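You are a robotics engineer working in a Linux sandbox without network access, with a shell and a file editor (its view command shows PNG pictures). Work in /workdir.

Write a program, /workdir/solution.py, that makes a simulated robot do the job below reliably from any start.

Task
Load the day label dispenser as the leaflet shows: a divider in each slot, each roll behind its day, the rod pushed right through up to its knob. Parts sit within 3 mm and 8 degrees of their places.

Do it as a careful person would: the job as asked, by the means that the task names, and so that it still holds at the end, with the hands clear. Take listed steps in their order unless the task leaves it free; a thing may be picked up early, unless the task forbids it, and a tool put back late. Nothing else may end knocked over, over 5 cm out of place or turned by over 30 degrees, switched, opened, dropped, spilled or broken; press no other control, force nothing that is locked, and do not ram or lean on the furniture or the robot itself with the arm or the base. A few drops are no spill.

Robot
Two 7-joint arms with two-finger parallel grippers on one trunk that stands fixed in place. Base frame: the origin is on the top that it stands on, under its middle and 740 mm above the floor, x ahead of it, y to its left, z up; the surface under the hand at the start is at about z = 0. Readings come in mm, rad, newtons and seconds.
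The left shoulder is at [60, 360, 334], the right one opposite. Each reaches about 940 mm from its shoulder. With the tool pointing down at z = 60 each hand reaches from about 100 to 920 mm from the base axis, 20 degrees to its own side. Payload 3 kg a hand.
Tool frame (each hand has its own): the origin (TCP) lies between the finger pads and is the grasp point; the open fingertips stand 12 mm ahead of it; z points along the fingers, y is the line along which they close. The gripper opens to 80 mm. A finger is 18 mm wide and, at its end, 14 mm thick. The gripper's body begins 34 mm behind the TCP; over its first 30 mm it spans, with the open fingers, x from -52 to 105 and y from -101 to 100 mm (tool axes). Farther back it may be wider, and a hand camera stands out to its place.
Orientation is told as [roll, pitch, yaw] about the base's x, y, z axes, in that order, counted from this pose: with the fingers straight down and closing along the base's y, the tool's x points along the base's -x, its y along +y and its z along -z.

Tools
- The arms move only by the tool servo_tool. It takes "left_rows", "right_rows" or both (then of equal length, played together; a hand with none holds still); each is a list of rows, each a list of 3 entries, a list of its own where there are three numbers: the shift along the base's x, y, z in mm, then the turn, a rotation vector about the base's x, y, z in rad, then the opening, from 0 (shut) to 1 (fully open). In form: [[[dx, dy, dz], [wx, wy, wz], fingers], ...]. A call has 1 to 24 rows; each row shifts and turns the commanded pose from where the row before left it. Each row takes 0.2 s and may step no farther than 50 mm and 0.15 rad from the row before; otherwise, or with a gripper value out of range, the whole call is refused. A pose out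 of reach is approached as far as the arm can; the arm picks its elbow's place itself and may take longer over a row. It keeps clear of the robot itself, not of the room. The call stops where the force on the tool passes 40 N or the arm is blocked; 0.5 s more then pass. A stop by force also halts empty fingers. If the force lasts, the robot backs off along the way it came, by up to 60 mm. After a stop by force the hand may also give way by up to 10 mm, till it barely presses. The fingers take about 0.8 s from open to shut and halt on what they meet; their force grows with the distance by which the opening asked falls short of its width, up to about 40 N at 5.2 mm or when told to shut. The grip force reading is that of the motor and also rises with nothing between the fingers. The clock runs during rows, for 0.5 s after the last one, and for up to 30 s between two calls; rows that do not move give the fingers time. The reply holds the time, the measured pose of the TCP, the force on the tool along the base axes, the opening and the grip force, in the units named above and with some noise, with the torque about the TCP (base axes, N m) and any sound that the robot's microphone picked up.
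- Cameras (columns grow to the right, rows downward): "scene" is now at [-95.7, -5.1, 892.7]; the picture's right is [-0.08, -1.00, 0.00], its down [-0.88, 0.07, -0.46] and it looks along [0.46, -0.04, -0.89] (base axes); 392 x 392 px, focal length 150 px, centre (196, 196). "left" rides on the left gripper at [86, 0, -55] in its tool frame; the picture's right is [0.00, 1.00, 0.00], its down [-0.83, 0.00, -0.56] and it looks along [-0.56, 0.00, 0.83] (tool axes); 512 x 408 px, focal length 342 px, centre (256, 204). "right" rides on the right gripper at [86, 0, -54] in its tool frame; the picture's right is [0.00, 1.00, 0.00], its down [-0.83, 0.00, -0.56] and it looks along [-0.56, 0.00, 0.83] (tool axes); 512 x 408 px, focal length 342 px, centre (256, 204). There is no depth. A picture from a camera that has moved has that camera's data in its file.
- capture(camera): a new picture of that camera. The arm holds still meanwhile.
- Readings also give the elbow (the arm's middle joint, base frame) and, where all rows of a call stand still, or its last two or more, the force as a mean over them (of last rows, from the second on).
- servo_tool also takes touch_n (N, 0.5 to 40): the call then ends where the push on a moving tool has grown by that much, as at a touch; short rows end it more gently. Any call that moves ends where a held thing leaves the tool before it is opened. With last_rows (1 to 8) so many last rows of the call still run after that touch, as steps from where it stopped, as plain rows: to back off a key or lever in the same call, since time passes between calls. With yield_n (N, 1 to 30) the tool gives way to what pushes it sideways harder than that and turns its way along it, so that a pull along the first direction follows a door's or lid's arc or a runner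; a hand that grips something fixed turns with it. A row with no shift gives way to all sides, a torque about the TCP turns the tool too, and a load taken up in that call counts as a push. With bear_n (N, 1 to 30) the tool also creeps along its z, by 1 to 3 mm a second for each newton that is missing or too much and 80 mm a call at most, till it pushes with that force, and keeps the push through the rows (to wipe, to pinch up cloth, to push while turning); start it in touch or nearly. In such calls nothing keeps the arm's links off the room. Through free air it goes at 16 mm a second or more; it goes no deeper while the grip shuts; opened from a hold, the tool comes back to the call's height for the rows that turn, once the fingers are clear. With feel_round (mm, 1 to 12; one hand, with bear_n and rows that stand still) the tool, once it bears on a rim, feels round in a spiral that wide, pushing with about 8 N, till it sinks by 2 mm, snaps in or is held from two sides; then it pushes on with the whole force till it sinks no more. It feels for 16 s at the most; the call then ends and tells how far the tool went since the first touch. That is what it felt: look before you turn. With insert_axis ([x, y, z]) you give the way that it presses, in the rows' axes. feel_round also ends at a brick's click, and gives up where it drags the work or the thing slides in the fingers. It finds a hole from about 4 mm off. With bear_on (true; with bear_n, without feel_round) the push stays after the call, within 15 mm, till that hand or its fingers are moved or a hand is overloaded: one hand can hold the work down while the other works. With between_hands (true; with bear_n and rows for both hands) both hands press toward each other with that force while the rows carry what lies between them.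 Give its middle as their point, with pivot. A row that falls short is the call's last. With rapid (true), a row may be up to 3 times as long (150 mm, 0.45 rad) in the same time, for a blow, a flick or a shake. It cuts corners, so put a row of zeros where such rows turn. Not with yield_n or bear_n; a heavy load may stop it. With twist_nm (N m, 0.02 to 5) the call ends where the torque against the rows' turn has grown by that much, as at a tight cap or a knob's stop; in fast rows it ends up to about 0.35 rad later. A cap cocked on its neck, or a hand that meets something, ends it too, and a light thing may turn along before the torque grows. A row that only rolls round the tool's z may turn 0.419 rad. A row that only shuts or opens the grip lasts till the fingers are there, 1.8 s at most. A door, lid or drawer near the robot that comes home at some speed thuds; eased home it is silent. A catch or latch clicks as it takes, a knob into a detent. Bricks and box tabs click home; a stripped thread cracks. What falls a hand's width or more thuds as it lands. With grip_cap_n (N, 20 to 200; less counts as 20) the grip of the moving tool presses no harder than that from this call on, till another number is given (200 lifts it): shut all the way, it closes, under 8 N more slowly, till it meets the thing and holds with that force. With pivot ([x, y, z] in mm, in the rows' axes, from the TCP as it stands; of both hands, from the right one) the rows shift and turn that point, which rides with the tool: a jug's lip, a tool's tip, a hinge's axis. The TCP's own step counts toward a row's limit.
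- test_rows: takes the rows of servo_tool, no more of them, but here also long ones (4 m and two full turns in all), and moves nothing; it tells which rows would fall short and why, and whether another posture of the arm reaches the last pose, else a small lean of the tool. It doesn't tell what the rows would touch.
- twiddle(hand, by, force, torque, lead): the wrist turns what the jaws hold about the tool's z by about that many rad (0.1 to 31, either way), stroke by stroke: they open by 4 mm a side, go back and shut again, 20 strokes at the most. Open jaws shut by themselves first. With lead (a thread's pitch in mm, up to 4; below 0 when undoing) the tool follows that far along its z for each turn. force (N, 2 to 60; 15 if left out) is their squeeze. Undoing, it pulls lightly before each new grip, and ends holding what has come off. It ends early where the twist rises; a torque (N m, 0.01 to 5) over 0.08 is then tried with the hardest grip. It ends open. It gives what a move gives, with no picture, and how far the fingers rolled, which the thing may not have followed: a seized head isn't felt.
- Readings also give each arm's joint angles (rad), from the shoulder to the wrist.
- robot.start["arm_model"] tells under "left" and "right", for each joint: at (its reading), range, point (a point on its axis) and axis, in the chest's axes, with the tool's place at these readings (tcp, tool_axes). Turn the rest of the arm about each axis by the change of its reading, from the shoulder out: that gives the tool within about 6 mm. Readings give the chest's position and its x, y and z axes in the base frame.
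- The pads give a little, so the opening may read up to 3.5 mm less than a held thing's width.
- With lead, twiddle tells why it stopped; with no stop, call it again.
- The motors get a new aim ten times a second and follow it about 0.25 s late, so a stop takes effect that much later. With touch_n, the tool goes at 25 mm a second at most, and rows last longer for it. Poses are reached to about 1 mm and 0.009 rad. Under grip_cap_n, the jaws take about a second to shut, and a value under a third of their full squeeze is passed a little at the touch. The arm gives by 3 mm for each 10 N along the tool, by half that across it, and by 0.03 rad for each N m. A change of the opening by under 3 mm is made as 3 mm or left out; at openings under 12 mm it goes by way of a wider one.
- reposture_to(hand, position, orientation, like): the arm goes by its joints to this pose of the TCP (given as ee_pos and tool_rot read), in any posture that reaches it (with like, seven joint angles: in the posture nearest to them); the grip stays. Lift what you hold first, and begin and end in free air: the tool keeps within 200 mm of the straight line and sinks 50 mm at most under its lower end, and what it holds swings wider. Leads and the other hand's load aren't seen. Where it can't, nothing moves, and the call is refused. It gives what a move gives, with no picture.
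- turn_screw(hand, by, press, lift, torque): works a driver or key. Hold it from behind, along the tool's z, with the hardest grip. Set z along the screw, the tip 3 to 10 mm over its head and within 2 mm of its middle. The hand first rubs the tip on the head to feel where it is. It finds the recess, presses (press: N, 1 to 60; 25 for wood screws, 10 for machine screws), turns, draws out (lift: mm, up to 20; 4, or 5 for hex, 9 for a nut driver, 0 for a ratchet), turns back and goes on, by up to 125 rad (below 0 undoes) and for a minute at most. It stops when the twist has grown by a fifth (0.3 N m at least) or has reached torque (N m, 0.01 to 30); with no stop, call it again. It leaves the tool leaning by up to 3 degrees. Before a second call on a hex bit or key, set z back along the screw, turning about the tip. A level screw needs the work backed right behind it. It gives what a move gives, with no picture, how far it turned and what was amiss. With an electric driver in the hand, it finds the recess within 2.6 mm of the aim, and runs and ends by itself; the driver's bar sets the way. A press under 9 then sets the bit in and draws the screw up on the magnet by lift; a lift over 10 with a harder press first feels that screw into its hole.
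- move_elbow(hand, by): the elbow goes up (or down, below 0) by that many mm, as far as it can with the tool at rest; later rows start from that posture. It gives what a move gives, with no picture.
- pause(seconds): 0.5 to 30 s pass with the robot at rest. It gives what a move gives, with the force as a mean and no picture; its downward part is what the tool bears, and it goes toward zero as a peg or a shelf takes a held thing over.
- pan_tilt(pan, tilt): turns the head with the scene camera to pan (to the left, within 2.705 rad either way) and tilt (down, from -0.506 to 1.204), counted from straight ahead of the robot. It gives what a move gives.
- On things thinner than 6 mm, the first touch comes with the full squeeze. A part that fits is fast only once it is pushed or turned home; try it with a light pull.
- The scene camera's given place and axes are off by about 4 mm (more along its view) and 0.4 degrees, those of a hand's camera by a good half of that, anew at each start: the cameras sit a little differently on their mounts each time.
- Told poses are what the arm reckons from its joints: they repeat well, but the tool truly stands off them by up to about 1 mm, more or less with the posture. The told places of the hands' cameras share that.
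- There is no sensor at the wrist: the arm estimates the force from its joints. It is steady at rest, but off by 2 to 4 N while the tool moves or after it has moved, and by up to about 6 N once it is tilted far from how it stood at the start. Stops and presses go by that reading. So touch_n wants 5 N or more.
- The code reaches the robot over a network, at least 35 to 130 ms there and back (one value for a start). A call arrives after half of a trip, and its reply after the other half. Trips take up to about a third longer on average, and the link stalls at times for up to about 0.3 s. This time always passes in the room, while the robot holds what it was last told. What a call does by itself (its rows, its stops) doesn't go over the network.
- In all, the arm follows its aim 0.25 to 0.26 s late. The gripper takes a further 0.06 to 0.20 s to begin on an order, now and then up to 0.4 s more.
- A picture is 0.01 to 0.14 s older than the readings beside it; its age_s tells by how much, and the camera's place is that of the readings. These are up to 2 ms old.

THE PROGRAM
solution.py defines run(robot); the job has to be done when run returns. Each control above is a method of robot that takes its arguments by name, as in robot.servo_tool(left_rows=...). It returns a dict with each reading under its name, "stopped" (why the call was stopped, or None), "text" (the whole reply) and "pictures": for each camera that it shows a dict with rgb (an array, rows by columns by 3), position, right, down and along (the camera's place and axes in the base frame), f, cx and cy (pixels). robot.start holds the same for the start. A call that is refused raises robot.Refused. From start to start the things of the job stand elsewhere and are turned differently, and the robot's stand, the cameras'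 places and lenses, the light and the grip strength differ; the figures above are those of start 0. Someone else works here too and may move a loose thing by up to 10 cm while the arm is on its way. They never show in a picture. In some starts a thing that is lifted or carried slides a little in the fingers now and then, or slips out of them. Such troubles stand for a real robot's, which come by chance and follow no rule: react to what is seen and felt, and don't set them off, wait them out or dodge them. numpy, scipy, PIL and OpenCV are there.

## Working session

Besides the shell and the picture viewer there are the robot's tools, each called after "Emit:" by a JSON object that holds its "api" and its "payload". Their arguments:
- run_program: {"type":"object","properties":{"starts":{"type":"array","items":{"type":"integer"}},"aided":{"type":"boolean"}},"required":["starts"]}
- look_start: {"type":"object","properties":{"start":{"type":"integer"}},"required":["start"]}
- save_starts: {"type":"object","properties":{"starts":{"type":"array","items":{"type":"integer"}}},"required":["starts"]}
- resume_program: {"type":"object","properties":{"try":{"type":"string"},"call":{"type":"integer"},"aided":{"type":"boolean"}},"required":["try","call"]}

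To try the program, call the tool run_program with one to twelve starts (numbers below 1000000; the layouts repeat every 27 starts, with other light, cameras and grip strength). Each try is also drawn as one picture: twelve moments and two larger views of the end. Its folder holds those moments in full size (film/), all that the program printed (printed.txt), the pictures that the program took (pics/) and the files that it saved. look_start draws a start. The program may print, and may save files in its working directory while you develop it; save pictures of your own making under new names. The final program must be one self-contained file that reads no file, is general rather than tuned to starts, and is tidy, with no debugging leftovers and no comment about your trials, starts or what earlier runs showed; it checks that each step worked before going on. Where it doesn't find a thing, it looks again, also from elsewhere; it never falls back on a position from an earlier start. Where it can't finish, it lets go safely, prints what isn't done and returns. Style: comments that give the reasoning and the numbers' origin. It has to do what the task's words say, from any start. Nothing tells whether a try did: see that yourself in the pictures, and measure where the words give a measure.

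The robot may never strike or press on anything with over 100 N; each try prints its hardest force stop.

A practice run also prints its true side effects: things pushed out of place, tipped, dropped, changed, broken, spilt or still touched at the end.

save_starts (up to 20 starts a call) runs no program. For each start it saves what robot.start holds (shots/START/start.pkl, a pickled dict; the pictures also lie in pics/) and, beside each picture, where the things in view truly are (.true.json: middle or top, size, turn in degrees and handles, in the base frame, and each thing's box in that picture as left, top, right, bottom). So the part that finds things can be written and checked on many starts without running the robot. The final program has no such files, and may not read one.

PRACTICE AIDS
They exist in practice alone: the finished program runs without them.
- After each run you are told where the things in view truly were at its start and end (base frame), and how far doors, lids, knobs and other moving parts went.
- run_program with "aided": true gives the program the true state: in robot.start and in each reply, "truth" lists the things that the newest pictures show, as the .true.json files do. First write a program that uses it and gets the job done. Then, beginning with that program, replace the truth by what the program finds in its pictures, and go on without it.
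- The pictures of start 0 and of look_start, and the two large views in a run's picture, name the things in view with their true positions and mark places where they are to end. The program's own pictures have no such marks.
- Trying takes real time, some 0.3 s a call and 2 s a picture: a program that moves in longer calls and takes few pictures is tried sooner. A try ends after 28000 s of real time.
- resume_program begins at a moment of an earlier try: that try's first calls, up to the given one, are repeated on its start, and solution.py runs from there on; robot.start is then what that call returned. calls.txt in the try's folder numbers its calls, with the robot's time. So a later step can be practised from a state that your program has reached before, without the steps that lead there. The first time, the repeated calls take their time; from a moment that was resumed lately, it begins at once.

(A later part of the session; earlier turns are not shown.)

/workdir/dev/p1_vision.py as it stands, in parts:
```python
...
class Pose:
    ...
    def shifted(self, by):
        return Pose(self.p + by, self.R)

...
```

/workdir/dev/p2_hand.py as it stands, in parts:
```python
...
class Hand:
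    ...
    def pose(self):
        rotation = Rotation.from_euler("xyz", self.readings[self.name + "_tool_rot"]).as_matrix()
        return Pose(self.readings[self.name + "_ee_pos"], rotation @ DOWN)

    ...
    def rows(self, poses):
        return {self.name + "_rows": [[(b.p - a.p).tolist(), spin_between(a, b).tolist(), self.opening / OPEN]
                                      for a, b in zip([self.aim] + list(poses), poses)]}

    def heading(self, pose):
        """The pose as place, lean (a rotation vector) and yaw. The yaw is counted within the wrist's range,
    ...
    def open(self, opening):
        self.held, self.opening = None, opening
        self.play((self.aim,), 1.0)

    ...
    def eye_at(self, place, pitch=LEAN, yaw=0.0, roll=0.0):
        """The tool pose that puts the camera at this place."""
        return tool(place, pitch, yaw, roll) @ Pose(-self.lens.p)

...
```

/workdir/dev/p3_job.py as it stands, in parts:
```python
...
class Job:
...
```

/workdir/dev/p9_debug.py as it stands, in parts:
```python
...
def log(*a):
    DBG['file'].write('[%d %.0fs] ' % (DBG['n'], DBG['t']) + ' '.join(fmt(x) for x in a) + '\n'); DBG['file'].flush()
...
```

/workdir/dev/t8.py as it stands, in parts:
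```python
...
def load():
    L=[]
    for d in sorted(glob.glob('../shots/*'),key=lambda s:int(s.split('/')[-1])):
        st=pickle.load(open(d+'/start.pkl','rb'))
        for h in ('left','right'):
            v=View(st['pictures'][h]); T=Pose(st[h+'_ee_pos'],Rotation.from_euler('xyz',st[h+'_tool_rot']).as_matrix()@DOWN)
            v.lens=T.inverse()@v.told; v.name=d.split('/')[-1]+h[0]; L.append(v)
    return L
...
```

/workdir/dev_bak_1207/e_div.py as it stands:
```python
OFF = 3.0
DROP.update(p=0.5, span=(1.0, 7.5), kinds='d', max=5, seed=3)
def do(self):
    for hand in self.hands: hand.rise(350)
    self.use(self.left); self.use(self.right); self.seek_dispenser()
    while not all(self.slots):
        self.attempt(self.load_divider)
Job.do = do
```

```bash
cd /workdir; sed -n 420,740p dev/p3_job.py; cat dev/p9_debug.py; cat dev/e_div.py
```

```text
        hand.opening = 66
        self.hover(hand, lambda: at(Z * 70))  # the arm's errors hang on its posture, so it looks in this one
        hand.go(at(lies + Z * 35))
        if hand.feel(at(lies)) < 3:
            hand.open(2 * ROLL_RADIUS - 3)  # half the full squeeze, which kicks it less as it is let go
            hand.play([at(lies + Z), at(Z), at(Z * 0), at(Z * 0)], 2.0)
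            hand.open(62)
        hand.go(at(Z * 45), step=15)
        hand.rise()

    def load_roll(self, roll):
        if self.hand.held is None and self.in_doubt:
            self.check_bay(roll)
        if not self.bays[roll.day]:
            if self.hand.held is None:
                self.fetch(roll, 290)
            self.insert_roll(self.hand, roll)
            self.check_bay(roll)
            if not self.bays[roll.day]:
                raise Trouble("the roll doesn't sit in its bay")

    def settle_rolls(self):
        """Comes last, as a roll creeps on for a while after it is let go, and again when the dispenser is nudged."""
        self.use(self.left).rise(150)
        for roll in self.rolls:
            for tries_left in (3, 2, 1, 0):
                off = self.check_bay(roll)
                if not self.bays[roll.day]:
                    raise Trouble(f"the {roll.name} doesn't show in its bay")
                if np.linalg.norm(off.p[:2]) < 2.0 and abs(off.yaw) < 0.08 or not tries_left:
                    break
                self.centre_roll(roll, off)

    # ---- the rod

    def locate_rod(self, hand):
        yaws = np.radians(np.arange(0, 360, 0.5))
        for view in self.survey([self.dispenser.p[1] + zone for zone in (-330, 0)]):
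            guesses = [rod_from_knob([view], view.at_height(middle(hull), 18), yaws, 0.0) for hull in knob_blobs(view)]
            for rod, score in sorted(guesses, key=lambda guess: -guess[1])[:2]:
                log("rod guess", rod, score)
                if score < 3.5 or self.on_dispenser(rod((0, -SHAFT - KNOB / 2, 0))):
                    continue
                # Two pictures from either side of it give its height and slope.
                centre = rod((0, -SHAFT * 0.6, 0)) * (1, 1, 0)
                places = [hand.eye_at(centre + side * rod.R[:, 0] + Z * 420, 0.45) for side in (-70, 70)]
                if not self.use(hand).reaches(*places):
                    places = [hand.eye_at(centre + (60, side, 400), 0.6) for side in (-70, 70)]
                views = [hand.look_from(place) for place in places]
                pixels = [min(map(middle, knob_blobs(each)), default=None,
                              key=lambda pixel: np.linalg.norm(pixel - each.project(rod((0, -SHAFT, 0))))) for each in views]
                if any(pixel is None for pixel in pixels):
                    continue
                rod, score = rod_from_knob(views, meeting_point(views, pixels), rod.yaw + np.radians(np.arange(-12, 12, 0.3)),
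                                           np.radians(np.arange(-25, 25, 0.6)))
                rod, share = fit(views, rod_shape, rod, (3, 3, 3, 0.02, 0, 0.02), (3, 2, 2))
                log("rod", rod, score, share)
                if share > 0.45 and score > 3.5:
                    return rod_pose(rod((0, -SHAFT, 0)), rod.p)
        raise Trouble("the rod is nowhere to be seen")

    def rod_line(self, inside, roll):
        """The rod's pose with its tip this far inside the Sunday wall, rolled about itself."""
        return self.dispenser @ Pose((0, inside - WALL, HOLE), turn(Y * roll))

    def rod_grips(self, hand, rod, distances, slants):
        """(grip, approach) for the grips on the shaft that are clear and in reach.

        distances count from the tip; a slant is a lean away from the shoulder and one along the rod.
        """
        obstacles = self.obstacles()
        for distance, (lean, pitch), sense in itertools.product(distances, slants, (1, -1)):
            at = rod @ tool((0, -distance, 0), pitch, sense * np.pi / 2)
            at = Pose(at.p, turn(np.cross(Z, unit(at.p - hand.shoulder)) * lean) @ at.R)
            at = at.shifted(Z * max(0.0, 13.5 - at.p[2]))  # the fingertips reach 12 past the grasp point
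            approach = [hand.above(at.shifted(Z * 30)), at.shifted(Z * 30)]
            if not self.has_failed(at, np.inf) and clearance(at, 26, obstacles) > 0 and hand.reaches(*approach, at):
                yield Grip("shaft", rod.inverse() @ at, 2 * SHAFT_RADIUS, 26, 0), approach

    def lifting_rod(self, hand, at, rod):
        """The way up for a hand that holds the rod. If its tip is in the wall's hole, it is drawn out first."""
        tip = self.dispenser.inverse()(rod.p)
        caught = max(tip[1] + WALL + 15, 0) if self.on_dispenser(rod.p) and 35 < tip[2] < 56 else 0
        drawn = at.shifted(-rod.R[:, 1] * caught)
        return [drawn, drawn.shifted(Z * 30), hand.above(drawn)]

    def take_rod(self, hand, rod):
        """Picks the rod up and lines it up with the holes. Gives the wrist's roll there; None if the arm can't do it."""
        # It has to be fed in past its centre of mass, 141 from the tip, before it can be let go.
        for grip, approach in self.rod_grips(hand, rod, (172, 195, 218, 241), ((0.0, 0), (0.1, 0), (0.2, 0))):
            at = rod @ grip.pose
            lift = self.lifting_rod(hand, at, rod)
            for roll in (0.0, 0.2, 0.35, 0.45, 0.55, 0.62):
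                # The line passes close to the shoulder; tested 6 nearer still, it leaves room for later corrections.
                feed = [(self.rod_line(inside, roll) @ grip.pose).shifted(-X * 6)
                        for inside in np.linspace(-ROD_GAP, -grip.pose.p[1] - 20, 6)]
                # It is swung round where its tip stays short of the leaflet.
                place = np.array([365, feed[0].p[1] - 20, 125])
                carry = [Pose(place, at.R), Pose(place, feed[0].R), Pose((feed[0].p + place) / 2, feed[0].R),
                         feed[0].shifted(X * 6)]
                if hand.reaches(*approach, at, *lift, *carry, *feed):
                    log("rod plan", grip.pose, roll)
                    self.pick_up(hand, grip, rod, approach, 7.5)
                    hand.go(*lift[:2], step=10)
                    hand.go(lift[2], *carry, step=30)
                    return roll
        return None

    def shift_rod(self, hand, rod):
        """Takes a rod that lies badly by any part of its shaft, and lays it where there is room."""
        slants = ((0, 0.0), (0, 0.5), (0, -0.5), (0, 0.8), (0, -0.8))
        for grip, approach in self.rod_grips(hand, rod, (141, 115, 165, 90, 190, 65, 215, 40, 240), slants):
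            log("rod shift", grip.pose)
            self.pick_up(hand, grip, rod, approach, 11)
            self.set_down(hand)
            self.failed_grips = []
            return
        self.failed_grips = []
        raise Trouble("the rod lies out of reach")

    def watch_rod(self, eye, pitches):
        """A picture of the Sunday end by the free hand, from as near as the other arm leaves it room."""
        for pitch, (distance, roll) in itertools.product(pitches, ((270, -0.4), (320, -0.5), (370, -0.6))):
            def place():
                return eye.eye_on(self.dispenser((-15, -90, 40)), distance, pitch, self.dispenser.yaw, roll)
            if eye.reaches(place().shifted(-Y * 30), place()):  # with room to spare, as the other hand will come nearer
                return self.hover(eye, place)
        raise Trouble("the free hand can't get a view of the rod")

    def sight_rod(self, hand):
        """Measures the held rod against the dispenser with the other hand's camera, from above and from the front."""
        eye, reach = self.other(hand), -hand.grip.pose.p[1]
        views = self.align([self.watch_rod(eye, pitches) for pitches in ((LEAN, 0.7), (-0.1, 0.05, 0.2, 0.35))])
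        expected = hand.pose @ hand.held
        rod = rod_pose(expected((0, -SHAFT, 0)), expected.p)
        # It may have slid or tipped far between the pads; across them it is off only by the arms' own errors.
        slide = unit(np.cross(rod.R[:, 1], hand.pose.R[:, 1]))
        near, far, across = grid((12, 2), (40, 1), (4, 1)).T[:, :, None]
        starts, ends = (point + amount * slide + across * hand.pose.R[:, 1]
                        for point, amount in ((rod((0, -reach, 0)), near), (rod.p, far)))
        best, _ = best_shaft(views, starts, ends)
        along = unit(ends[best] - starts[best])
        guess = rod_pose(starts[best] - along * (SHAFT - reach), starts[best] + along * reach)
        seen, share = fit(views, rod_shape, guess, (3, 1, 3, 0.02, 0, 0.02), (3, 2, 2))
        log("held rod", rod.inverse() @ guess, rod.inverse() @ seen, share)
        if share < 0.45:
            raise Trouble("the held rod doesn't show")
        hand.held = hand.pose.inverse() @ seen @ rod.inverse() @ expected

    def feed_rod(self, hand, roll):
        """Feeds the held rod in until the fingers are 20 from the wall, and lets go."""
        def at(inside):
            return hand.holding_at(self.rod_line(inside, roll))

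        eye = self.other(hand)
        self.sight_rod(hand)
        for _ in range(4):
            hand.go(at(-ROD_GAP), rest=1)
            self.sight_rod(hand)
            hand.go(at(-8), step=10)
            # The dispenser slides at about the force that counts as a touch, so see that it stayed put.
            before, left = self.dispenser, hand.feel(at(14), 8, tries=2)
            seen = self.sight_dispenser(eye.look())
            moved = np.linalg.norm((self.dispenser.p - before.p)[:2])
            log("rod in", left, moved)
            self.park(eye)
            if left < 4 and seen and moved < 3:
                left = hand.feel(at(-hand.grip.pose.p[1] - 20), 8)
                log("rod fed", left)
                if self.dispenser.inverse()((hand.pose @ hand.held).p)[1] + WALL > 145:
                    hand.open(22)
                    hand.go(hand.aim @ Pose((0, 0, -35)), step=20)
                    return
            if not hand.play([at(-ROD_GAP)], 10):
                hand.open(22)  # to lift it now would lift the dispenser
                break
            roll = min(roll + 0.15, 0.62)  # in case it was the arm's reach that ended the feed
        raise Trouble("the rod doesn't go in")

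    def knob_gap(self):
        """How far the knob stands off the Sunday wall; None if it isn't on the line of the holes."""
        hand = self.use(self.right)
        hand.rise(150)
        views = self.align([self.hover(hand, lambda: hand.eye_at(self.dispenser((x, -110, 280)), pitch, self.dispenser.yaw))
                            for x, pitch in ((-50, 0.4), (20, 0.65))])
        into = self.dispenser.inverse()
        for hulls in itertools.product(*map(knob_blobs, views)):
            x, y, z = into(meeting_point(views, [middle(hull) for hull in hulls]))
            # The wall may hide its inner end. Of its outer end the rounded upper edge shows, 10 over its axis.
            ends = [into(view.at_height(hull, HOLE + 10))[:, 1].min() for view, hull in zip(views, hulls)]
            if abs(x) < 6 and abs(z - HOLE) < 12 and -WALL - 130 < y < -WALL and np.ptp(ends) < 4:
                log("knob", -WALL - KNOB - np.array(ends), x, y, z)
                return -WALL - KNOB - np.mean(ends)
        return None

    def push_rod(self, gap):
        """Pushes on the knob's end with the side of the shut fingers, which are 18 wide."""
        hand = self.right

        def behind(distance, back=0.0):
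            return self.dispenser @ tool((0, -WALL - KNOB - 9 - distance, HOLE), 0.0, np.pi / 2, roll) @ Pose(-Z * back)

        for roll in (0.0, 0.2, 0.4, 0.6, 0.8):
            way = [hand.above(behind(gap + 12, 45)), behind(gap + 12, 45), behind(gap + 12)]
            if hand.reaches(*way, *(behind(distance).shifted(-X * 6) for distance in np.linspace(gap + 12, 0, 5))):
                break
        else:
            raise Trouble("the knob is out of reach")
        hand.opening = 0
        hand.go(*way[:2], step=30)
        if hand.feel(way[2]) < 5:
            left = hand.feel(behind(-2), 8)  # less than it takes to slide the dispenser
            log("rod pushed", roll, left)
        back = hand.aim.shifted(-self.dispenser.R[:, 1] * 10)
        hand.go(back, back @ Pose(-Z * 60), step=20)

    def load_rod(self):
        gap = self.knob_gap() if self.in_doubt else None
        if gap is None:
            hand = self.use(self.right)
            rod = self.locate_rod(hand)
            roll = self.take_rod(hand, rod)
            if roll is None:
                self.shift_rod(hand, rod)
                raise Trouble("the rod had to be laid elsewhere first")
            self.feed_rod(hand, roll)
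            gap = self.knob_gap()
        for _ in range(3):
            if gap is None or gap < 1.5:
                break
            self.push_rod(gap)
            gap = self.knob_gap()
        if gap is None or gap >= 1.5:
            raise Trouble("the rod isn't home")
        self.rod_home = True

    # ---- the whole job

    def set_down(self, hand):
        """Lowers what the hand holds until it rests, and lets go: the rod beside the dispenser, the rest before it."""
        if hand.grip.kind == "shaft":
            rod = hand.aim @ hand.held
            way = self.lifting_rod(hand, hand.aim, rod)
            if not hand.play(way[:1], 10):
                return hand.open(hand.grip.opening)  # it is stuck: to lift it would lift the dispenser
            hand.go(*way[1:], step=20)
            # Across the tray's rims, behind its holders, the fingers have room on both sides of it.
            places = [hand.holding_at(upright((412, self.dispenser.p[1] - 310, TRAVEL), yaw) @ Pose(Y * 141))
                      for yaw in (0.0, np.pi, rod.yaw)]
            hand.play([next((place for place in places if hand.reaches(place, place.shifted(Z * -115))), places[-1])], 30)
        else:
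            hand.rise()
            # A divider held by its faces is set down aslant: standing, it would hardly show against the counter.
            slant = tool((0, 0, 0), LEAN, 0.0, 0.25).R if hand.grip.width == Divider.thickness else hand.aim.R
            hand.play([Pose(self.dispenser(SPARE_PLACE + Z * TRAVEL), slant)], 30)
        hand.feel(Pose(hand.aim.p * (1, 1, 0), hand.aim.R), 6, tries=3)
        hand.open(hand.grip.opening)

    def recover(self, let_go):
        """Gets the hands up and free after trouble. A divider or roll may stay in the hand for another try."""
        for hand in self.hands:
            with contextlib.suppress(Trouble, self.robot.Refused):
                if hand.held is not None and (let_go or hand.grip.kind not in ("faces", "tread")):
                    self.set_down(hand)
            with contextlib.suppress(Trouble, self.robot.Refused):
                hand.rise()

    def attempt(self, step, *arguments):
        """Runs a step, and again after any trouble; it then begins by looking at how things stand."""
        patience = 12
        while patience > 0:
            try:
                step(*arguments)
                self.in_doubt, self.failed_grips = False, []
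                return
            except (Trouble, self.robot.Refused) as trouble:
                print(f"Trouble: {trouble}.")
                log("TROUBLE", trouble)
                self.in_doubt = True
                patience -= 4 if isinstance(trouble, Bumped) else 1  # what is in the way shouldn't be hit over and over
                self.recover(let_go=patience <= 0 or patience % 3 == 0 and all(self.slots))
        raise Trouble("a step failed time after time")

    def do(self):
        for hand in self.hands:
            self.attempt(hand.rise, 350)  # over the leaflet, beside which they start
        for hand in self.hands:
            self.attempt(self.use, hand)
        self.attempt(self.seek_dispenser)
        while not all(self.slots):
            self.attempt(self.load_divider)
        for roll in self.rolls:
            if not self.bays[roll.day]:
                self.attempt(self.load_roll, roll)
        self.attempt(self.load_rod)
        self.attempt(self.settle_rolls)

    def undone(self):
        return ([f"divider {k + 1}" for k in range(6) if not self.slots[k]]
                + [roll.name for roll in self.rolls if not self.bays[roll.day]] + ["rod"] * (not self.rod_home))


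def run(robot):
    job = Job(robot)
    try:
        job.do()
        print("The dispenser is loaded.")
    except Trouble as trouble:
        print(f"Giving up: {trouble}. Not in place: {', '.join(job.undone()) or 'a roll may be off centre'}.")
    for hand in job.hands:
        with contextlib.suppress(Trouble, robot.Refused):
            job.park(hand)


# ======== development only
import pickle, time, traceback
np.set_printoptions(suppress=True, linewidth=200, precision=2)
DBG = {'truth': None, 'n': 0, 'file': open('log.txt', 'w'), 't': 0}
def fmt(a):
    if isinstance(a, Pose): return '<%s %s>' % (np.round(a.p, 2), np.round(np.degrees(Rotation.from_matrix(a.R).as_rotvec()), 2))
    if isinstance(a, (float, np.floating)): return '%.2f' % a
    if isinstance(a, np.ndarray): return np.array2string(a, precision=4)
    return str(a)
def log(*a):
    DBG['file'].write('[%d %.0fs] ' % (DBG['n'], DBG['t']) + ' '.join(fmt(x) for x in a) + '\n'); DBG['file'].flush()
_look = Hand.look
def look(self):
    v = _look(self)
    e = v.tool.p - self.aim.p; w = spin_between(self.aim, v.tool)
    if np.linalg.norm(e) > OFF or np.linalg.norm(w) > OFF / 100: log('   off', self.name, np.round(e, 1), np.round(w, 3))
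    pickle.dump({'told': (v.told.p, v.told.R), 'mount': ((self.mount or Pose()).p, (self.mount or Pose()).R), 'hand': self.name, 'pic': DBG['pic'], 'truth': DBG['truth'],
                 'tool': (v.tool.p, v.tool.R), 'held': None if self.held is None else (self.held.p, self.held.R)}, open('v%03d.pkl' % DBG['n'], 'wb'))
    return v
Hand.look = look
class Spy:
    def __init__(s, robot):
        s.r = robot; s.start = dict(robot.start); s.Refused = robot.Refused
        s.start['pictures'] = dict(s.start.get('pictures') or {})
        for h in ('left', 'right'):
            if h not in s.start['pictures']: s.start['pictures'][h] = s.capture(camera=h)['pictures'][h]
        if 'left_ee_pos' not in s.start: s.start.update(s.pause(seconds=0.5))
    def __getattr__(s, name):
        def call(**kw):
            r = getattr(s.r, name)(**kw); DBG['n'] += 1
            if 'truth' in r: DBG['truth'] = r['truth']
            DBG['t'] = r.get('time_s', DBG['t'])
            if 'left_elbow' in r: DBG['arms'] = [np.array(r[h + k]) for h in ('left', 'right') for k in ('_ee_pos', '_elbow', '_joint angles')]
            if name == 'capture': DBG['pic'] = r['pictures'][kw['camera']]
            elif name == 'test_rows':
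                if 'every row is in reach' not in r['text']: log('   test', r['text'][:150].replace('\n', ' '), *(DBG.get('arms', ()) if 'other arm' in r['text'] else ()))
            else:
                extra = [l[:90] for l in r['text'].split('\n') if not l.startswith(('left', 'right', 'chest', 'head', 'time', 'stops so far'))]
                h = 'left' if 'left_rows' in kw or kw.get('hand') == 'left' else 'right'
                if extra: log('   !', extra, r[h + '_force'], r[h + '_ee_pos'])
            return r
        return call
SKIP = (); OFF = 0.0
def report():
    T = DBG['truth'] or []
    D = [t for t in T if t['name'] == 'day label dispenser']
    if not D: return
    P = upright(np.array(D[0]['centre']) * (1, 1, 0), np.radians(D[0]['yaw'] + 90)) @ Pose((8.9, 0, 0))
    for t in T:
        if 'tray' not in t['name'] and 'leaflet' not in t['name']: log('  TRUE', t['name'], np.round(P.inverse()(t['centre']), 1), t['yaw'] - D[0]['yaw'], t['tilt'])
_run = run
def run(robot):
    try: _run(Spy(robot))
    except Exception: log(traceback.format_exc()); raise
    finally: report()
# ---- practice only: let go of a carried part at a random moment
DROP = {'p': 0.0, 'span': (0.3, 8.5), 'at': None, 'rng': None, 'kinds': 'drx', 'max': 99, 'n': 0}
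_grasp = Hand.grasp
def grasp(self, *a, **k):
    ok = _grasp(self, *a, **k); DROP['at'] = None
    kind = 'd' if self.width < 5 else 'x' if self.width < 12 else 'r' if self.width < 30 else 'o'
    if DROP['rng'] is None: DROP['rng'] = np.random.default_rng(int(abs(self.mount.p[0]) * 1e5) + DROP.get('seed', 0))
    if ok and kind in DROP['kinds'] and DROP['n'] < DROP['max'] and DROP['rng'].random() < DROP['p']:
        DROP['at'] = DBG['t'] + DROP['rng'].uniform(*DROP['span']); DROP['hand'] = self
    return ok
Hand.grasp = grasp
def servo_tool(s, **kw):
    call = Spy.__getattr__(s, 'servo_tool'); h = DROP.get('hand')
    if DROP['at'] is not None and h.held is not None and h.name + '_rows' in kw:
        rows = kw[h.name + '_rows']; k = max(0, int((DROP['at'] - DBG['t']) / 0.2))
        if k < len(rows):
            DROP['at'] = None; DROP['n'] += 1
            rows = [list(r) for r in rows[:k + 2]]
            for r in rows[k:]: r[2] = (h.width + 12) / 80
            r = call(**{**kw, h.name + '_rows': rows + [[[0, 0, 0], [0, 0, 0], rows[-1][2]]] * 2}); log('INJECTED DROP at', np.array(r[h.name + '_ee_pos']))
            return call(**{h.name + '_rows': [[[0, 0, 0], [0, 0, 0], 0]]})
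    return call(**kw)
Spy.servo_tool = servo_tool
OFF = 3.0
DROP.update(p=0.5, span=(0.8, 7.0), kinds='d', max=4, seed=11)
def do(self):
    for hand in self.hands: hand.rise(350)
    self.use(self.left); self.use(self.right); self.seek_dispenser()
    while not all(self.slots):
        self.attempt(self.load_divider)
Job.do = do
```

```bash
cd /workdir; cat dev/p0_doc.py; cat dev/p1_vision.py
```

```text
"""Loads the day label dispenser: six dividers, seven rolls, then the rod.

All is found and measured with the hand cameras, by fitting the parts' outlines to the pictures.
A held part and the dispenser are measured in the same picture, so the errors of arm and camera
cancel, and the last millimetres of every move go by feel. Each step ends with a look at what it
did. After any trouble it looks at how things stand and starts that step over.
"""
import contextlib
import itertools

import cv2
import numpy as np
from scipy.optimize import least_squares
from scipy.spatial import ConvexHull
from scipy.spatial.transform import Rotation

# ---------------------------------------------------------------- the parts
# Lengths are in mm and were measured in calibrated hand-camera pictures.
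# Dispenser frame: origin on the counter under the middle of the rod's line,
# X to the back, Y toward Monday, Z up. Dividers and rolls have their origin in
# their hole and y along it; the rod has its origin at its tip, y toward it.
DAYS = ("Monday", "Tuesday", "Wednesday", "Thursday", "Friday", "Saturday", "Sunday")
COLOURS = np.array([(30, 70, 170), (215, 185, 25), (175, 35, 35), (100, 60, 40),
                    (35, 115, 50), (205, 100, 25)], float)  # Monday to Saturday; Sunday is black
PITCH = 33.0                                      # from one day's bay to the next
LABEL_HALF = 15.1                                 # half the width of a day's patch on the front
LABEL_EDGES = ((-60.34, 12.76), (-41.79, 29.60))  # (X, Z) of its lower and upper edge
SLOT_RIM = 31.0                                   # height of the slots' mouths
DIVIDER_SEAT = 46.0                               # height of a seated divider's hole
DIVIDER_FOOT = 41.0                               # from its hole down to its lower edge
DIVIDER_HALF = 33.0                               # half its width; the slot is 1.3 longer than the divider
ROLL_SEAT = 45.0                                  # height of a seated roll's axis
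ROLL_RADIUS, ROLL_HALF = 26.5, 13.0
ROLL_FLATS = 20                                   # its tread has flats, and it rolls on until it rests on one
WALL = 122.0                                      # |Y| of the end walls' outer faces
HOLE = 45.5                                       # height of the rod's holes in them
SHAFT, SHAFT_RADIUS = 256.0, 4.5                  # from the rod's tip to its knob
KNOB, KNOB_RADIUS = 26.0, 12.0
TRAY = 4.0                                        # a tray's floor over the counter

X, Y, Z = np.eye(3)


def unit(v):
    return v / np.maximum(np.linalg.norm(v, axis=-1, keepdims=True), 1e-9)


def turn(vector):
    return Rotation.from_rotvec(vector).as_matrix()


class Pose:
    """A place and three axes (the columns of R)."""

    def __init__(self, p=(0, 0, 0), R=np.eye(3)):
        self.p, self.R = np.array(p, float), np.array(R, float)

    def __call__(self, points):
        return np.asarray(points, float) @ self.R.T + self.p

    def __matmul__(self, other):
        return Pose(self(other.p), self.R @ other.R)

    def inverse(self):
        return Pose(-self.p @ self.R, self.R.T)

    def shifted(self, by):
        return Pose(self.p + by, self.R)

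    def nudged(self, six):
        """Shifted and turned in its own axes."""
        return self @ Pose(six[:3], turn(six[3:6]))

    @property
    def yaw(self):
        return np.arctan2(-self.R[0, 1], self.R[1, 1])


def upright(p, yaw):
    return Pose(p, turn(Z * yaw))


# A shape tells, for an eye at a given place in the part's frame, the convex
# pieces whose outlines show. Each comes with the way (in RGB) in which the
# picture changes from outside to inside, or with None where that isn't known.
LIGHTER = unit(np.ones(3))
TINTS = unit(COLOURS - COLOURS.mean(1, keepdims=True))


def ring(radius, count=32):
    angles = np.arange(count) * 2 * np.pi / count
    return radius * np.c_[np.cos(angles), np.sin(angles)]


def prism(outline, y0, y1):
    return np.array([(x, y, z) for y in (y0, y1) for x, z in outline])


def label_shape(eye):
    return [(prism(LABEL_EDGES, (3 - k) * PITCH - LABEL_HALF, (3 - k) * PITCH + LABEL_HALF), TINTS[k])
            for k in range(6)]


# A 66 x 26 foot with square corners that tapers to an arc of radius 23 round the hole; 3 thick.
DIVIDER = prism(np.r_[ring(23.0)[:17], [(s * DIVIDER_HALF, z) for s in (-1, 1) for z in (-15, -DIVIDER_FOOT)]],
                -1.5, 1.5)


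def divider_shape(eye):
    return [(DIVIDER, LIGHTER)]


def seated_divider_shape(eye):
    return [(DIVIDER[DIVIDER[:, 2] > -DIVIDER_FOOT], LIGHTER)]  # its foot is hidden in the slot


def roll_shape(day):
    def shape(eye):
        # The colour ends 1.5 short of a side, at a white margin, unless the coloured side itself shows.
        ends = [s * (ROLL_HALF if s * eye[1] > 2 * ROLL_HALF else ROLL_HALF - 1.5) for s in (-1, 1)]
        return [(prism(ring(ROLL_RADIUS), *ends), TINTS[day] if day < 6 else -LIGHTER)]
    return shape


ROD_KNOB = prism(ring(KNOB_RADIUS, 16), -SHAFT - KNOB, -SHAFT)
ROD_SHAFT = np.r_[prism(ring(SHAFT_RADIUS, 16), -SHAFT, -5), prism(ring(1.5, 8), -5, 0)]


def rod_shape(eye):
    return [(ROD_KNOB, TINTS[2]), (ROD_SHAFT, None)]  # the steel mirrors whatever is around it


# The dispenser as an obstacle: its base and its two end walls.
DISPENSER = [prism([(-62, 0), (-62, 12), (-41, SLOT_RIM), (45, SLOT_RIM), (45, 0)], -130, 130)] + [
    prism([(s * x, z) for s in (-1, 1) for x, z in ((36, SLOT_RIM), (22, 56), (10, 66))], side * 114, side * WALL)
    for side in (-1, 1)]

# The leaflet stands like a tent along the back of the work place, 265 high, and tips or slides at a touch.
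LEAFLET = prism([(497, 0), (590, 270), (600, 270)], -330, 250)

# A finger's dark pad, with its rounded tip, in the tool's frame when the gripper is fully open.
PAD = [(-9.3, -5.2), (9.3, -5.2)] + [(x + 4.2 * np.sign(x + 1e-6), z + 7) for x, z in ring(5.0, 24)[:13]]
PADS = [prism(PAD, s * 40.4, s * 49.1) for s in (-1, 1)]


# ---------------------------------------------------------------- seeing
FINGER_ROW = 280  # the fingers hide picture rows beyond this one


class View:
    """A hand camera's picture, with its colour cast and exposure taken out."""

    def __init__(self, picture, mount=Pose()):
        u, _, v = np.linalg.svd(np.array([picture[k] for k in ("right", "down", "along")]).T)
        self.told = Pose(picture["position"], u @ v)
        self.camera = self.told @ mount
        self.f, self.centre = picture["f"], np.array([picture["cx"], picture["cy"]]) - 0.5
        rgb = cv2.GaussianBlur(picture["rgb"].astype(np.float32), (0, 0), 0.7)
        self.size = np.array(rgb.shape[1::-1])
        pixels = rgb[::4, ::4].reshape(-1, 3) + 1
        grey = pixels.mean(1)
        # Counter and trays are grey and fill most of any picture.
        cast = np.median((pixels / grey[:, None])[(grey > np.percentile(grey, 30)) & (grey < 245)], axis=0)
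        self.rgb = (rgb / cast * 200 / np.percentile(grey, 95)).astype(np.float32)
        self.grey = self.rgb.mean(2)
        self.tint = self.rgb - self.grey[:, :, None]
        self.strength = np.linalg.norm(self.tint, axis=2)

    def project(self, points):
        q = self.camera.inverse()(points)
        return self.centre + self.f * q[..., :2] / np.maximum(q[..., 2:], 1.0)

    def at_height(self, pixels, z):
        """Where the sight lines through these pixels pass the height z."""
        camera, pixels = self.camera, np.asarray(pixels, float)
        rays = np.concatenate([(pixels - self.centre) / self.f, np.ones_like(pixels[..., :1])], -1) @ camera.R.T
        return camera.p + rays * (z - camera.p[2]) / np.minimum(rays[..., 2:], -0.05)

    def shows(self, pixels, margin=4, rows=FINGER_ROW):
        return ((pixels > margin) & (pixels < np.minimum(self.size - 1 - margin, (np.inf, rows)))).all(-1)

    def sample(self, pixels):
        pixels = np.asarray(pixels, np.float32)
        return cv2.remap(self.rgb, pixels[..., 0], pixels[..., 1], cv2.INTER_LINEAR, borderMode=cv2.BORDER_REPLICATE)

    def steps(self, pixels, inward, ways, reach):
        """Offset and height of the clearest colour step across each outline point."""
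        s = np.arange(-reach - 1, reach + 1.01, 0.5)
        line = pixels[:, None] + s[:, None] * inward[:, None]
        along = inward[:, None, ::-1] * (1, -1)
        profile = sum(self.sample(line + side * along) for side in (-1, 0, 1)) / 3
        change = profile[:, 2:] - profile[:, :-2]
        rise = np.where(ways.any(1)[:, None], (change * ways[:, None]).sum(2), np.linalg.norm(change, axis=2))
        peaks = rise[:, 1:-1] * ((rise[:, 1:-1] >= rise[:, :-2]) & (rise[:, 1:-1] >= rise[:, 2:]))
        k = np.argmax(peaks / (1 + (s[2:-2] / reach) ** 2), axis=1)  # of two like steps the nearer is meant
        a, b, c = (rise[np.arange(len(k)), k + d] for d in (0, 1, 2))
        offset = s[2:-2][k] + 0.5 * np.clip(0.5 * (a - c) / np.minimum(a - 2 * b + c, -1e-6), -1, 1)
        return offset, peaks[np.arange(len(k)), k]

    def outline(self, shape, pose, rows=FINGER_ROW):
        """Points every 3 pixels on the shape's outline: in the part, in the picture, inward, and their colour way."""
        found = []
        for corners, way in shape(pose.inverse()(self.camera.p)):
            depth = self.camera.inverse()(pose(corners))[:, 2]
            if depth.min() < 10:
                continue
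            pixels = self.project(pose(corners))
            a = ConvexHull(pixels, qhull_options="QJ").vertices
            b = np.roll(a, -1)
            length = np.linalg.norm(pixels[b] - pixels[a], axis=1)
            ends = np.cumsum(length)
            marks = np.arange(1.5, ends[-1], max(3.0, ends[-1] / 600))
            side = np.searchsorted(ends, marks)
            a, b, t = a[side], b[side], 1 - (ends[side] - marks) / length[side]
            t = t * depth[a] / (t * depth[a] + (1 - t) * depth[b])  # even steps in the picture, not in the part
            points = corners[a] + t[:, None] * (corners[b] - corners[a])
            inward = unit(pixels[b] - pixels[a])[:, ::-1] * (-1, 1)
            ways = np.tile(np.zeros(3) if way is None else way, (len(t), 1))
            found.append(np.c_[points, self.project(pose(points)), inward, ways])
        found = np.concatenate(found + [np.zeros((0, 10))])
        return np.split(found[self.shows(found[:, 3:5], rows=rows)], (3, 5, 7), axis=1)


def grid(*spans):
    """All combinations of values; each span is (largest value either way, step)."""
    axes = [np.arange(-reach, reach + 1e-9, step) for reach, step in spans]
    return np.stack(np.meshgrid(*axes), -1).reshape(-1, len(spans))


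def search(view, shape, pose, shifts, rows=FINGER_ROW):
    """The pose, moved by that one of the shifts (in its own axes) at which the shape's outline shows best."""
    points, _, inward, ways = view.outline(shape, pose, rows)
    if not len(points):
        return pose
    pixels = view.project(pose(points + shifts[:, None]))
    rise = ((view.sample(pixels + 2 * inward) - view.sample(pixels - 2 * inward)) * ways).sum(2)
    # The root keeps a short, bright stretch from outweighing a long, faint one.
    return pose @ Pose(shifts[np.sqrt(np.maximum(rise, 0)).mean(1).argmax()])


def fit(views, shape, pose, spread, reaches=(6, 4, 2, 2), rows=FINGER_ROW):
    """Moves a shape until its outline lies on the edges in the pictures.

    spread tells how far it may be off (mm and rad in its own axes; 0 holds it),
    reaches how many pixels away edges are sought in each round.
    Gives the pose and the share of the outline that lies on an edge.
    """
    spread = np.array(spread, float)
    free, x, share = spread > 0, np.zeros(6), 0.0

    def misses(values, seen):
        x[free] = values * spread[free]
        now = pose.nudged(x)
        return np.concatenate([((view.project(now(points)) - pixels) * inward).sum(1)
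                               for view, points, pixels, inward in seen] + [0.5 * values])

    for reach in reaches:
        seen, total = [], 0
        for view in views:
            points, pixels, inward, ways = view.outline(shape, pose.nudged(x), rows)
            total += len(points)
            if len(points):
                offset, height = view.steps(pixels, inward, ways, reach)
                clear = height > 4  # twice the grain of a noisy camera
                seen.append((view, points[clear], (pixels + offset[:, None] * inward)[clear], inward[clear]))
        if sum(len(points) for _, points, _, _ in seen) < 15:
            return pose, 0.0
        result = least_squares(misses, x[free] / spread[free], args=(seen,), loss="soft_l1", f_scale=0.5, max_nfev=12)
        share = np.sum(np.abs(misses(result.x, seen)[:-free.sum()]) < 1.0) / total
    return pose.nudged(x), share


def find_mount(view, lens):
    """How the camera sits against its told place, from where the open fingers show; None if they don't.

    lens is the told camera in the tool's frame. The camera's tilt can't be told from
    a shift here, but at 0.003 rad it is worth 0.3 mm at the distances that matter.
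    """
    def shape(eye):
        return [(lens.inverse()(pad), -LIGHTER) for pad in PADS]

    pose = search(view, shape, view.told, grid((7.5, 0.75), (7.5, 0.75), (13.5, 1.5)), np.inf)
    pose, share = fit([view], shape, pose, (3, 3, 5, 0, 0, 0.005), (3, 2, 2), np.inf)
    return pose.inverse() @ view.told if share > 0.6 else None


def disc(width):
    return cv2.getStructuringElement(cv2.MORPH_ELLIPSE, (width, width))


def filled(view, hull):
    return cv2.fillConvexPoly(np.zeros(view.grey.shape, np.uint8), hull.astype(np.int32), 1) > 0


def blobs(view, mask, z, areas, gap=0.0, solid=0.0):
    """Outlines (pixels) of the patches of a mask whose area, if they lie at height z, is within areas (mm^2).

    Gaps of up to gap mm within a patch are bridged.
    """
    mask = mask[:FINGER_ROW].astype(np.uint8)
    width = int(gap * view.f / (view.camera.p[2] - z)) | 1
    mask = cv2.morphologyEx(mask, cv2.MORPH_CLOSE, disc(width))
    found = []
    for contour in cv2.findContours(mask, cv2.RETR_LIST, cv2.CHAIN_APPROX_SIMPLE)[0]:
        if cv2.contourArea(contour, oriented=True) > 0:  # a hole's outline runs the other way round
            continue
        hull = cv2.convexHull(contour)[:, 0].astype(float)
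        if cv2.contourArea(contour) < solid * cv2.contourArea(hull.astype(np.float32)):
            continue
        if len(hull) > 2 and areas[0] < cv2.contourArea(view.at_height(hull, z)[:, :2].astype(np.float32)) < areas[1]:
            found.append(hull)
    return found


def day_of(view, hull):
    """The day whose colour a blob has. Hue decides, as it stays the same where a colour blurs into white or grey."""
    inside = filled(view, hull)
    strength = np.percentile(view.strength[inside], 70)  # the rest may be print, margins or core
    day = int(np.argmax(TINTS @ np.median(view.tint[inside & (view.strength >= strength)], axis=0)))
    if strength < 16:
        return 6
    return (5 if strength > 70 else 3) if day in (3, 5) else day  # brown is a weak orange: 40 against 120


def day_blobs(view, day, z, areas, gap):
    """The blobs of a day's colour. How far a colour bleeds hangs on the camera, so several cuts are tried."""
    if day == 6:
        masks = [(view.grey < level) & (view.strength < 20) for level in (50, 75, 110)]
    else:
        hue = np.isin((view.tint @ TINTS.T).argmax(2), (3, 5) if day in (3, 5) else day)
        masks = [hue & (view.strength > level) for level in (16, 32, 56)]
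    return [hull for mask in masks for hull in blobs(view, mask, z, areas, gap) if day_of(view, hull) == day]


def middle(hull):
    return np.array(cv2.minAreaRect(hull.astype(np.float32))[0])


def match_blobs(sightings, shape, pose, spread):
    """Moves a shape until it spans its blob in each (view, blob) in 24 directions. Gives the pose and the miss in mm."""
    directions, spread = ring(1.0, 24), np.array(spread, float)
    free, x = spread > 0, np.zeros(6)
    spans = [(view, shape(pose.inverse()(view.camera.p))[0][0], (hull @ directions.T).max(0) + 0.5)
             for view, hull in sightings]

    def misses(values):
        x[free] = values * spread[free]
        now = pose.nudged(x)
        return np.concatenate([(view.project(now(corners)) @ directions.T).max(0) - span
                               for view, corners, span in spans] + [0.3 * values])

    result = least_squares(misses, np.zeros(free.sum()), loss="soft_l1", max_nfev=25, ftol=1e-3)
    view = sightings[0][0]
    miss = np.abs(misses(result.x)[:-free.sum()]).mean() * np.linalg.norm(pose.p - view.camera.p) / view.f
    return pose.nudged(x), miss


def find_dispenser(view):
    """The dispenser's pose from the row of day patches on its front, or None."""
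    x, z = np.mean(LABEL_EDGES, axis=0)
    patches = [(day, view.at_height(middle(hull), z)) for day in range(6)
               for hull in day_blobs(view, day, z, (200, 1100), gap=0)]  # one is 30 x 25
    best, best_share = None, 0.6
    for day, a in patches:
        for other, b in patches:
            if 2 <= other - day <= 3 and abs(np.linalg.norm(a - b) - (other - day) * PITCH) < 6:
                R = turn(Z * np.arctan2(b[0] - a[0], a[1] - b[1]))
                guess = Pose(a - R @ (x, (3 - day) * PITCH, z), R)
                if best is None or np.linalg.norm(guess.p - best.p) > 8:
                    pose, share = fit([view], label_shape, guess, (5, 5, 5, 0, 0, 0.1))
                    if share > best_share and abs(pose.p[2]) < 15:
                        best, best_share = pose, share
    return best


FLAT = turn(X * np.pi / 2)      # lays a divider or roll on its side
FLIP = Pose(R=turn(Z * np.pi))  # swaps its two like faces


class Part:
    """How to find a divider or a roll, be it standing, lying or leaning."""

    def guesses(self, view, hull):
        """Standing and lying poses for a blob, each with the spread that keeps it so."""
        for yaw in np.arange(4) * np.pi / 4:
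            yield upright(view.at_height(middle(hull), TRAY + self.foot), yaw), (30, 30, 0, 0, 0, 1)
        for yaw in self.lying_yaws:
            lying = Pose(view.at_height(middle(hull), TRAY + self.thickness / 2), turn(Z * yaw) @ FLAT)
            yield lying, (30, 0, 30, 0, 1, 0)

    def find(self, view, hulls=None):
        """(miss in mm, pose, blob) for what may be such a part: the likeliest first, and one for each place."""
        found = []
        for hull in self.blobs(view) if hulls is None else hulls:
            pose, miss = min((match_blobs([(view, hull)], self.shape, *guess) for guess in self.guesses(view, hull)),
                             key=lambda match: match[1])
            found.append((miss, pose, hull))
        found.sort(key=lambda match: match[0])
        return [match for k, match in enumerate(found)
                if all(np.linalg.norm(middle(match[2]) - middle(better[2])) > 10 for better in found[:k])]

    def measure(self, views, near):
        """The pose of the part near a point, from two close pictures, and the share of its outline that shows."""
        sightings = []
        for view in views:
            hulls = [hull for hull in self.blobs(view)
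                     if cv2.pointPolygonTest(hull.astype(np.float32), view.project(near), True) > -25]
            sightings += [(view, hull) for _, _, hull in self.find(view, hulls)[:1]]
        if not sightings:
            return None, 0.0
        spread = np.array([1, 1, 1, 0.03, 0.03 * (self.spins == 1), 0.03])
        matches = [match_blobs(sightings, self.shape, guess, 20 * spread) for guess, _ in self.guesses(*sightings[0])]
        matches.sort(key=lambda match: match[1])
        pose, share = max((fit(views, self.shape, guess, 3 * spread, (4, 3, 2, 2)) for guess, _ in matches[:3]),
                          key=lambda result: result[1])
        # A part that leans somewhere gives poor blobs, so the fit is begun again from all round the best so far.
        for jolt in np.random.default_rng(0).normal(size=(60, 6)) * spread * (4, 4, 6, 6, 9, 4):
            if share > 0.66:
                break
            other, other_share = fit(views, self.shape, pose.nudged(jolt), 4 * spread, (10, 6, 4, 3, 2, 2))
            if other_share > share and np.linalg.norm((other.p - near)[:2]) < 25:
                pose, share = other, other_share
        # What stands or lies within a few degrees of square most likely does so exactly.
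        axis = pose.R[:, 1]
        if abs(axis[2]) < 0.07 and (self.spins > 1 or pose.R[2, 2] > 0.997):
            square = fit(views, self.shape, upright(pose.p, pose.yaw), (3, 3, 3, 0, 0, 0.1), (3, 2, 2))
        elif abs(axis[2]) > 0.99:
            level = Pose(pose.p, turn(np.cross(axis, Z * np.sign(axis[2]))) @ pose.R)
            square = fit(views, self.shape, level, spread * (3, 3, 3, 0, 3, 0), (3, 2, 2))
        else:
            return pose, share
        return square if square[1] > share - 0.08 else (pose, share)


class Divider(Part):
    name, thickness, foot, across = "divider", 3.0, DIVIDER_FOOT, 2 * DIVIDER_HALF
    spins, lying_yaws = 1, np.arange(6) * np.pi / 3
    corners, shape = DIVIDER, staticmethod(divider_shape)

    def blobs(self, view):
        # Their tray shows at 40 to 75 and their shaded side at 100 or more. On the counter they are
        # only some 20 lighter, so there a divider is sought as a smooth patch with an edge all round.
        masks = [view.grey > level for level in (85, 110, 140, 185)]
        smooth = cv2.GaussianBlur(view.grey, (0, 0), 1.0)
        slope = np.hypot(*np.gradient(smooth))
        for level in (1.0, 1.5, 2.5, 4.0):
            _, patches = cv2.connectedComponents(cv2.erode(((slope < level) & (smooth > 100)).astype(np.uint8), None))
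            masks += [cv2.dilate((patches == k).astype(np.uint8), disc(7))  # the edge itself is given back
                      for k in 1 + np.flatnonzero(np.bincount(patches.ravel())[1:] > 400)]
        return [hull for mask in masks for hull in blobs(view, mask, 25, (100, 4800), solid=0.7)]


class Roll(Part):
    thickness, foot, across = 2 * ROLL_HALF, ROLL_RADIUS, 2 * ROLL_RADIUS
    spins, lying_yaws = ROLL_FLATS, (0.0,)
    corners = prism(ring(ROLL_RADIUS), -ROLL_HALF, ROLL_HALF)

    def __init__(self, day):
        self.day, self.name, self.shape = day, f"{DAYS[day]} roll", roll_shape(day)

    def fills(self, view, hull):
        """Whether a patch looks like this roll. An empty bay is as black as Sunday, but has no light print or core."""
        inner = filled(view, 0.65 * hull + 0.35 * middle(hull))
        return day_of(view, hull) == self.day and (self.day < 6 or np.mean(view.grey[inner] > 110) > 0.03)

    def blobs(self, view):
        return [hull for hull in day_blobs(view, self.day, 35, (600, 3800), gap=7) if self.fills(view, hull)]


def tread_middle(view, bay):
    """How far back of its bay's middle a roll lies, seen from above; None if no roll shows.

    The white gaps between its labels can pass for its outline, so its ends are sought from outside:
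    its colour, or Sunday's white margins, outshine the dark dispenser there.
    """
    steps = np.arange(-32, 32.1, 0.25)
    across = unit(np.cross(Y, bay.inverse()(view.camera.p)))
    points = steps[:, None, None] * across + np.arange(-12.5, 12.6, 0.5)[:, None] * Y
    shine = view.sample(view.project(bay(points))).max((1, 2))
    tread = steps[shine > max(shine[0], shine[-1]) + 30]
    return (tread[0] + tread[-1]) / 2 if len(tread) and abs(np.ptp(tread) - 2 * ROLL_RADIUS - 2) < 2.5 else None


def best_shaft(views, starts, ends):
    """Of the lines from starts to ends, the index of the one that shows both edges of the shaft best, and how well."""
    starts, ends = np.broadcast_arrays(starts, ends)
    points = starts[:, None] + np.linspace(0.03, 0.95, 30)[:, None] * (ends - starts)[:, None]
    score = 0
    for view in views:
        side = unit(np.cross((ends - starts)[:, None], points - view.camera.p))
        steps = []
        for sign in (-1, 1):
            outer, inner = (view.project(points + sign * side * (SHAFT_RADIUS + d)) for d in (1.5, -1.5))
            steps.append(np.abs(view.sample(outer) - view.sample(inner)).mean(2) * view.shows(outer))
        # The root keeps a short, bright stretch from outweighing a long, faint one.
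        score = score + np.sqrt(np.minimum(*steps)).mean(1) / len(views)
    return score.argmax(), score.max()


def rod_pose(knob_end, tip):
    along = unit(tip - knob_end)
    across = unit(np.cross(along, Z))
    return Pose(knob_end + SHAFT * along, np.c_[across, along, np.cross(across, along)])


def rod_from_knob(views, knob, yaws, tilts):
    """The rod's pose among the given directions from the knob's middle, and how well its shaft shows."""
    yaw, tilt = (a.ravel() for a in np.meshgrid(yaws, tilts))
    along = np.c_[-np.sin(yaw) * np.cos(tilt), np.cos(yaw) * np.cos(tilt), np.sin(tilt)]
    starts, ends = knob + along * KNOB / 2, knob + along * (KNOB / 2 + SHAFT)
    best, score = best_shaft(views, starts, ends)
    return rod_pose(starts[best], ends[best]), score


def knob_blobs(view):
    return day_blobs(view, 2, 18, (300, 1300), gap=3)  # it is as red as Wednesday, and 24 x 26


def meeting_point(views, pixels):
    """The point nearest to the sight lines through one pixel of each view."""
    eyes = [view.camera.p for view in views]
    rays = [unit(view.at_height(pixel, 0) - eye) for view, pixel, eye in zip(views, pixels, eyes)]
    across = [np.eye(3) - np.outer(ray, ray) for ray in rays]
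    return np.linalg.solve(sum(across), sum(a @ eye for a, eye in zip(across, eyes)))
```

```bash
cd /workdir; ls runs | tail -12; cat dev/seg.sh; sh dev/seg.sh runs/040_start11 335 375 | cut -c1-230 | head -60
```

```text
035_start13
036_start19
037_start203
037_start211
038_start203
039_start203
040_start10
040_start11
040_start16
040_start2
040_start25
040_start7
# seg.sh run from to [width]
awk -v a=$2 -v b=$3 '{n=substr($1,2)+0; if (n>=a && n<=b) print}' $1/log.txt | grep -v "\] dispenser <\|\] slot " | sed -e 's/the force on the tool changed by as much as was asked; the/touch/; s/hand would fall short//; s/  */ /g' | cut -c1-${4:-190}
[340 385s] inspect divider <[ 366.04 -211.45 36.5 ] [ 0.26 62.75 167.73]> 0.82
[341 385s] take right odd <[ 365.7 -235.86 20.63] [-99.09 -97.64 -45.31]> 7.55
[343 396s] ! ['stopped in row 12 (right hand): touch'] [-1.5, 1.3, 1.6] [366.5, -236.2, 25.4]
[344 397s] ! ['stopped in row 1 (right hand): touch '] [-0.8, 1.5, 2.6] [366.6, -236.4, 25.4]
[344 397s] felt 4.89
[347 402s] TROUBLE the divider has to be laid elsewhere first
[350 411s] ! ['stopped in row 3 (right hand): touch '] [-0.2, 0.4, 0.6] [250.4, 31.5, 20.7]
[351 412s] ! ['stopped in row 2 (right hand): touch '] [-0.8, 0.8, 1.7] [250.4, 31.5, 20.7]
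[354 420s] TROUBLE the right hand didn't get where it was sent
[356 422s] TROUBLE the right hand didn't get where it was sent
[357 423s] TROUBLE the right hand didn't get where it was sent
[358 424s] TROUBLE the right hand didn't get where it was sent
[359 424s] TROUBLE the right hand didn't get where it was sent
[360 425s] TROUBLE the right hand didn't get where it was sent
[361 426s] TROUBLE the right hand didn't get where it was sent
[362 427s] TROUBLE the right hand didn't get where it was sent
[363 428s] TROUBLE the right hand didn't get where it was sent
[364 428s] TROUBLE the right hand didn't get where it was sent
[366 430s] TRUE day label dispenser [-8.9 0. 33. ] 0.00 0
[366 430s] TRUE monday label roll [-58. 277.9 31. ] 8.00 0
[366 430s] TRUE tuesday label roll [-180.2 248.6 31. ] 8.00 0
[366 430s] TRUE wednesday label roll [-196.3 363.5 31. ] 8.00 0
[366 430s] TRUE thursday label roll [-49.4 216.5 31. ] 8.00 0
[366 430s] TRUE friday label roll [-188.2 306. 31. ] 8.00 0
[366 430s] TRUE saturday label roll [-66.7 339.3 31. ] 8.00 0
[366 430s] TRUE sunday label roll [-172.1 191.1 31. ] 8.00 0
[366 430s] TRUE roll divider [-0.7 49.6 37. ] 0.00 0
[366 430s] TRUE roll divider [ 0.7 -211.7 36. ] 8.00 4
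[366 430s] TRUE roll divider [-129.5 24.5 2. ] 7.00 90
[366 430s] TRUE dispenser rod [ 5.5 -389.8 18. ] 278.00 0
```

```bash
cd /workdir; ls runs/040_start11 | grep -v '^v[0-9]' ; sed -n 338,372p runs/040_start11/calls.txt | cut -c1-260
```

```text
calls.txt
film
film.png
log.txt
pics
printed.txt
solution.py
338 383.9 s capture
339 385.3 s servo_tool
340 385.4 s capture
341 388.5 s test_rows
342 393.3 s servo_tool
343 396.5 s servo_tool
344 397.4 s servo_tool
345 399.1 s servo_tool
346 400.1 s servo_tool
347 401.7 s servo_tool
348 404.3 s servo_tool
349 409.6 s servo_tool
350 410.7 s servo_tool
351 411.7 s servo_tool
352 412.7 s servo_tool
353 414.2 s servo_tool
354 420.2 s servo_tool
355 421.3 s servo_tool
356 422.1 s servo_tool
357 422.9 s servo_tool
358 423.6 s servo_tool
359 424.4 s servo_tool
360 425.2 s servo_tool
361 426.0 s servo_tool
362 426.8 s servo_tool
363 427.5 s servo_tool
364 428.3 s servo_tool
365 429.4 s servo_tool
366 430.2 s servo_tool
```

```bash
cd /workdir; cat dev/build.sh; cat > dev/e_t.py <<'E'
OFF = 3.0
def _run(robot):
    r = robot.pause(seconds=0.5)
    log(r['text'])
    m = robot.start.get('arm_model')
    job = Job(robot); h = job.right
    log(h.pose, h.heading(h.pose))
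    place = h.eye_at((320, -130, 430), 0.45)
    t = robot.test_rows(**h.rows([h.pose.shifted(Z*40), h.pose.shifted(Z*80)]))
    log(t['text'])
    try:
        r = robot.reposture_to(hand='right', position=[400, -470, 300], orientation=[0, 0.45, 0], like=[0.031, -0.058, 0.002, 2.36, 0.0, 0.84, 0.033])
        log(r['text'])
    except robot.Refused as e: log('refused', e)
E
sh dev/build.sh dev/e_t.py; python -c "
import pickle; s=pickle.load(open('shots/0/start.pkl','rb')); 
for j in s['arm_model']['right']['joints'] if 'joints' in s['arm_model']['right'] else [s['arm_model']['right']]: print(j)
print(s['right_joint angles'], s['left_joint angles'])"
```

```text
#!/bin/sh
cd /workdir; cat dev/p1_vision.py dev/p2_hand.py dev/p3_job.py dev/p9_debug.py $1 > solution.py; python -m pyflakes solution.py 2>/dev/null; python -c "import ast;ast.parse(open('solution.py').read())"
{'at': [0.03176, -0.05777, 0.00157, 2.35916, -0.00017, 0.84003, 0.03246], 'range': [[-2.86234, 2.86234], [-1.72788, 1.72788], [-2.86234, 2.86234], [0.10472, 3.03687], [-2.86234, 2.86234], [-0.57596, 3.12414], [-3.64774, 2.07694]], 'point': [[60.0, -360.0, 0.0], [60.0, -360.0, 0.0], [41.7, -360.6, 315.5], [124.1, -357.8, 320.3], [464.9, -346.5, 125.5], [464.9, -346.5, 125.5], [552.9, -343.6, 18.5]], 'axis': [[0.0, 0.0, 1.0], [-0.0317, 0.9995, 0.0], [-0.0578, -0.0018, 0.9983], [-0.0332, 0.9994, -0.0001], [0.7444, 0.0247, -0.6673], [-0.0333, 0.9994, -0.0002], [0.0003, -0.0001, -1.0]], 'slides': [False, False, False, False, False, False, False], 'tcp': [552.9, -343.6, -81.5], 'tool_axes': [[-1.0, -0.0009, -0.0003], [-0.0009, 1.0, -0.0001], [0.0003, -0.0001, -1.0]]}
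[0.031, -0.058, 0.002, 2.36, 0.0, 0.84, 0.033] [0.215, 0.237, 0.096, 1.955, -0.028, 0.949, 0.325]
```

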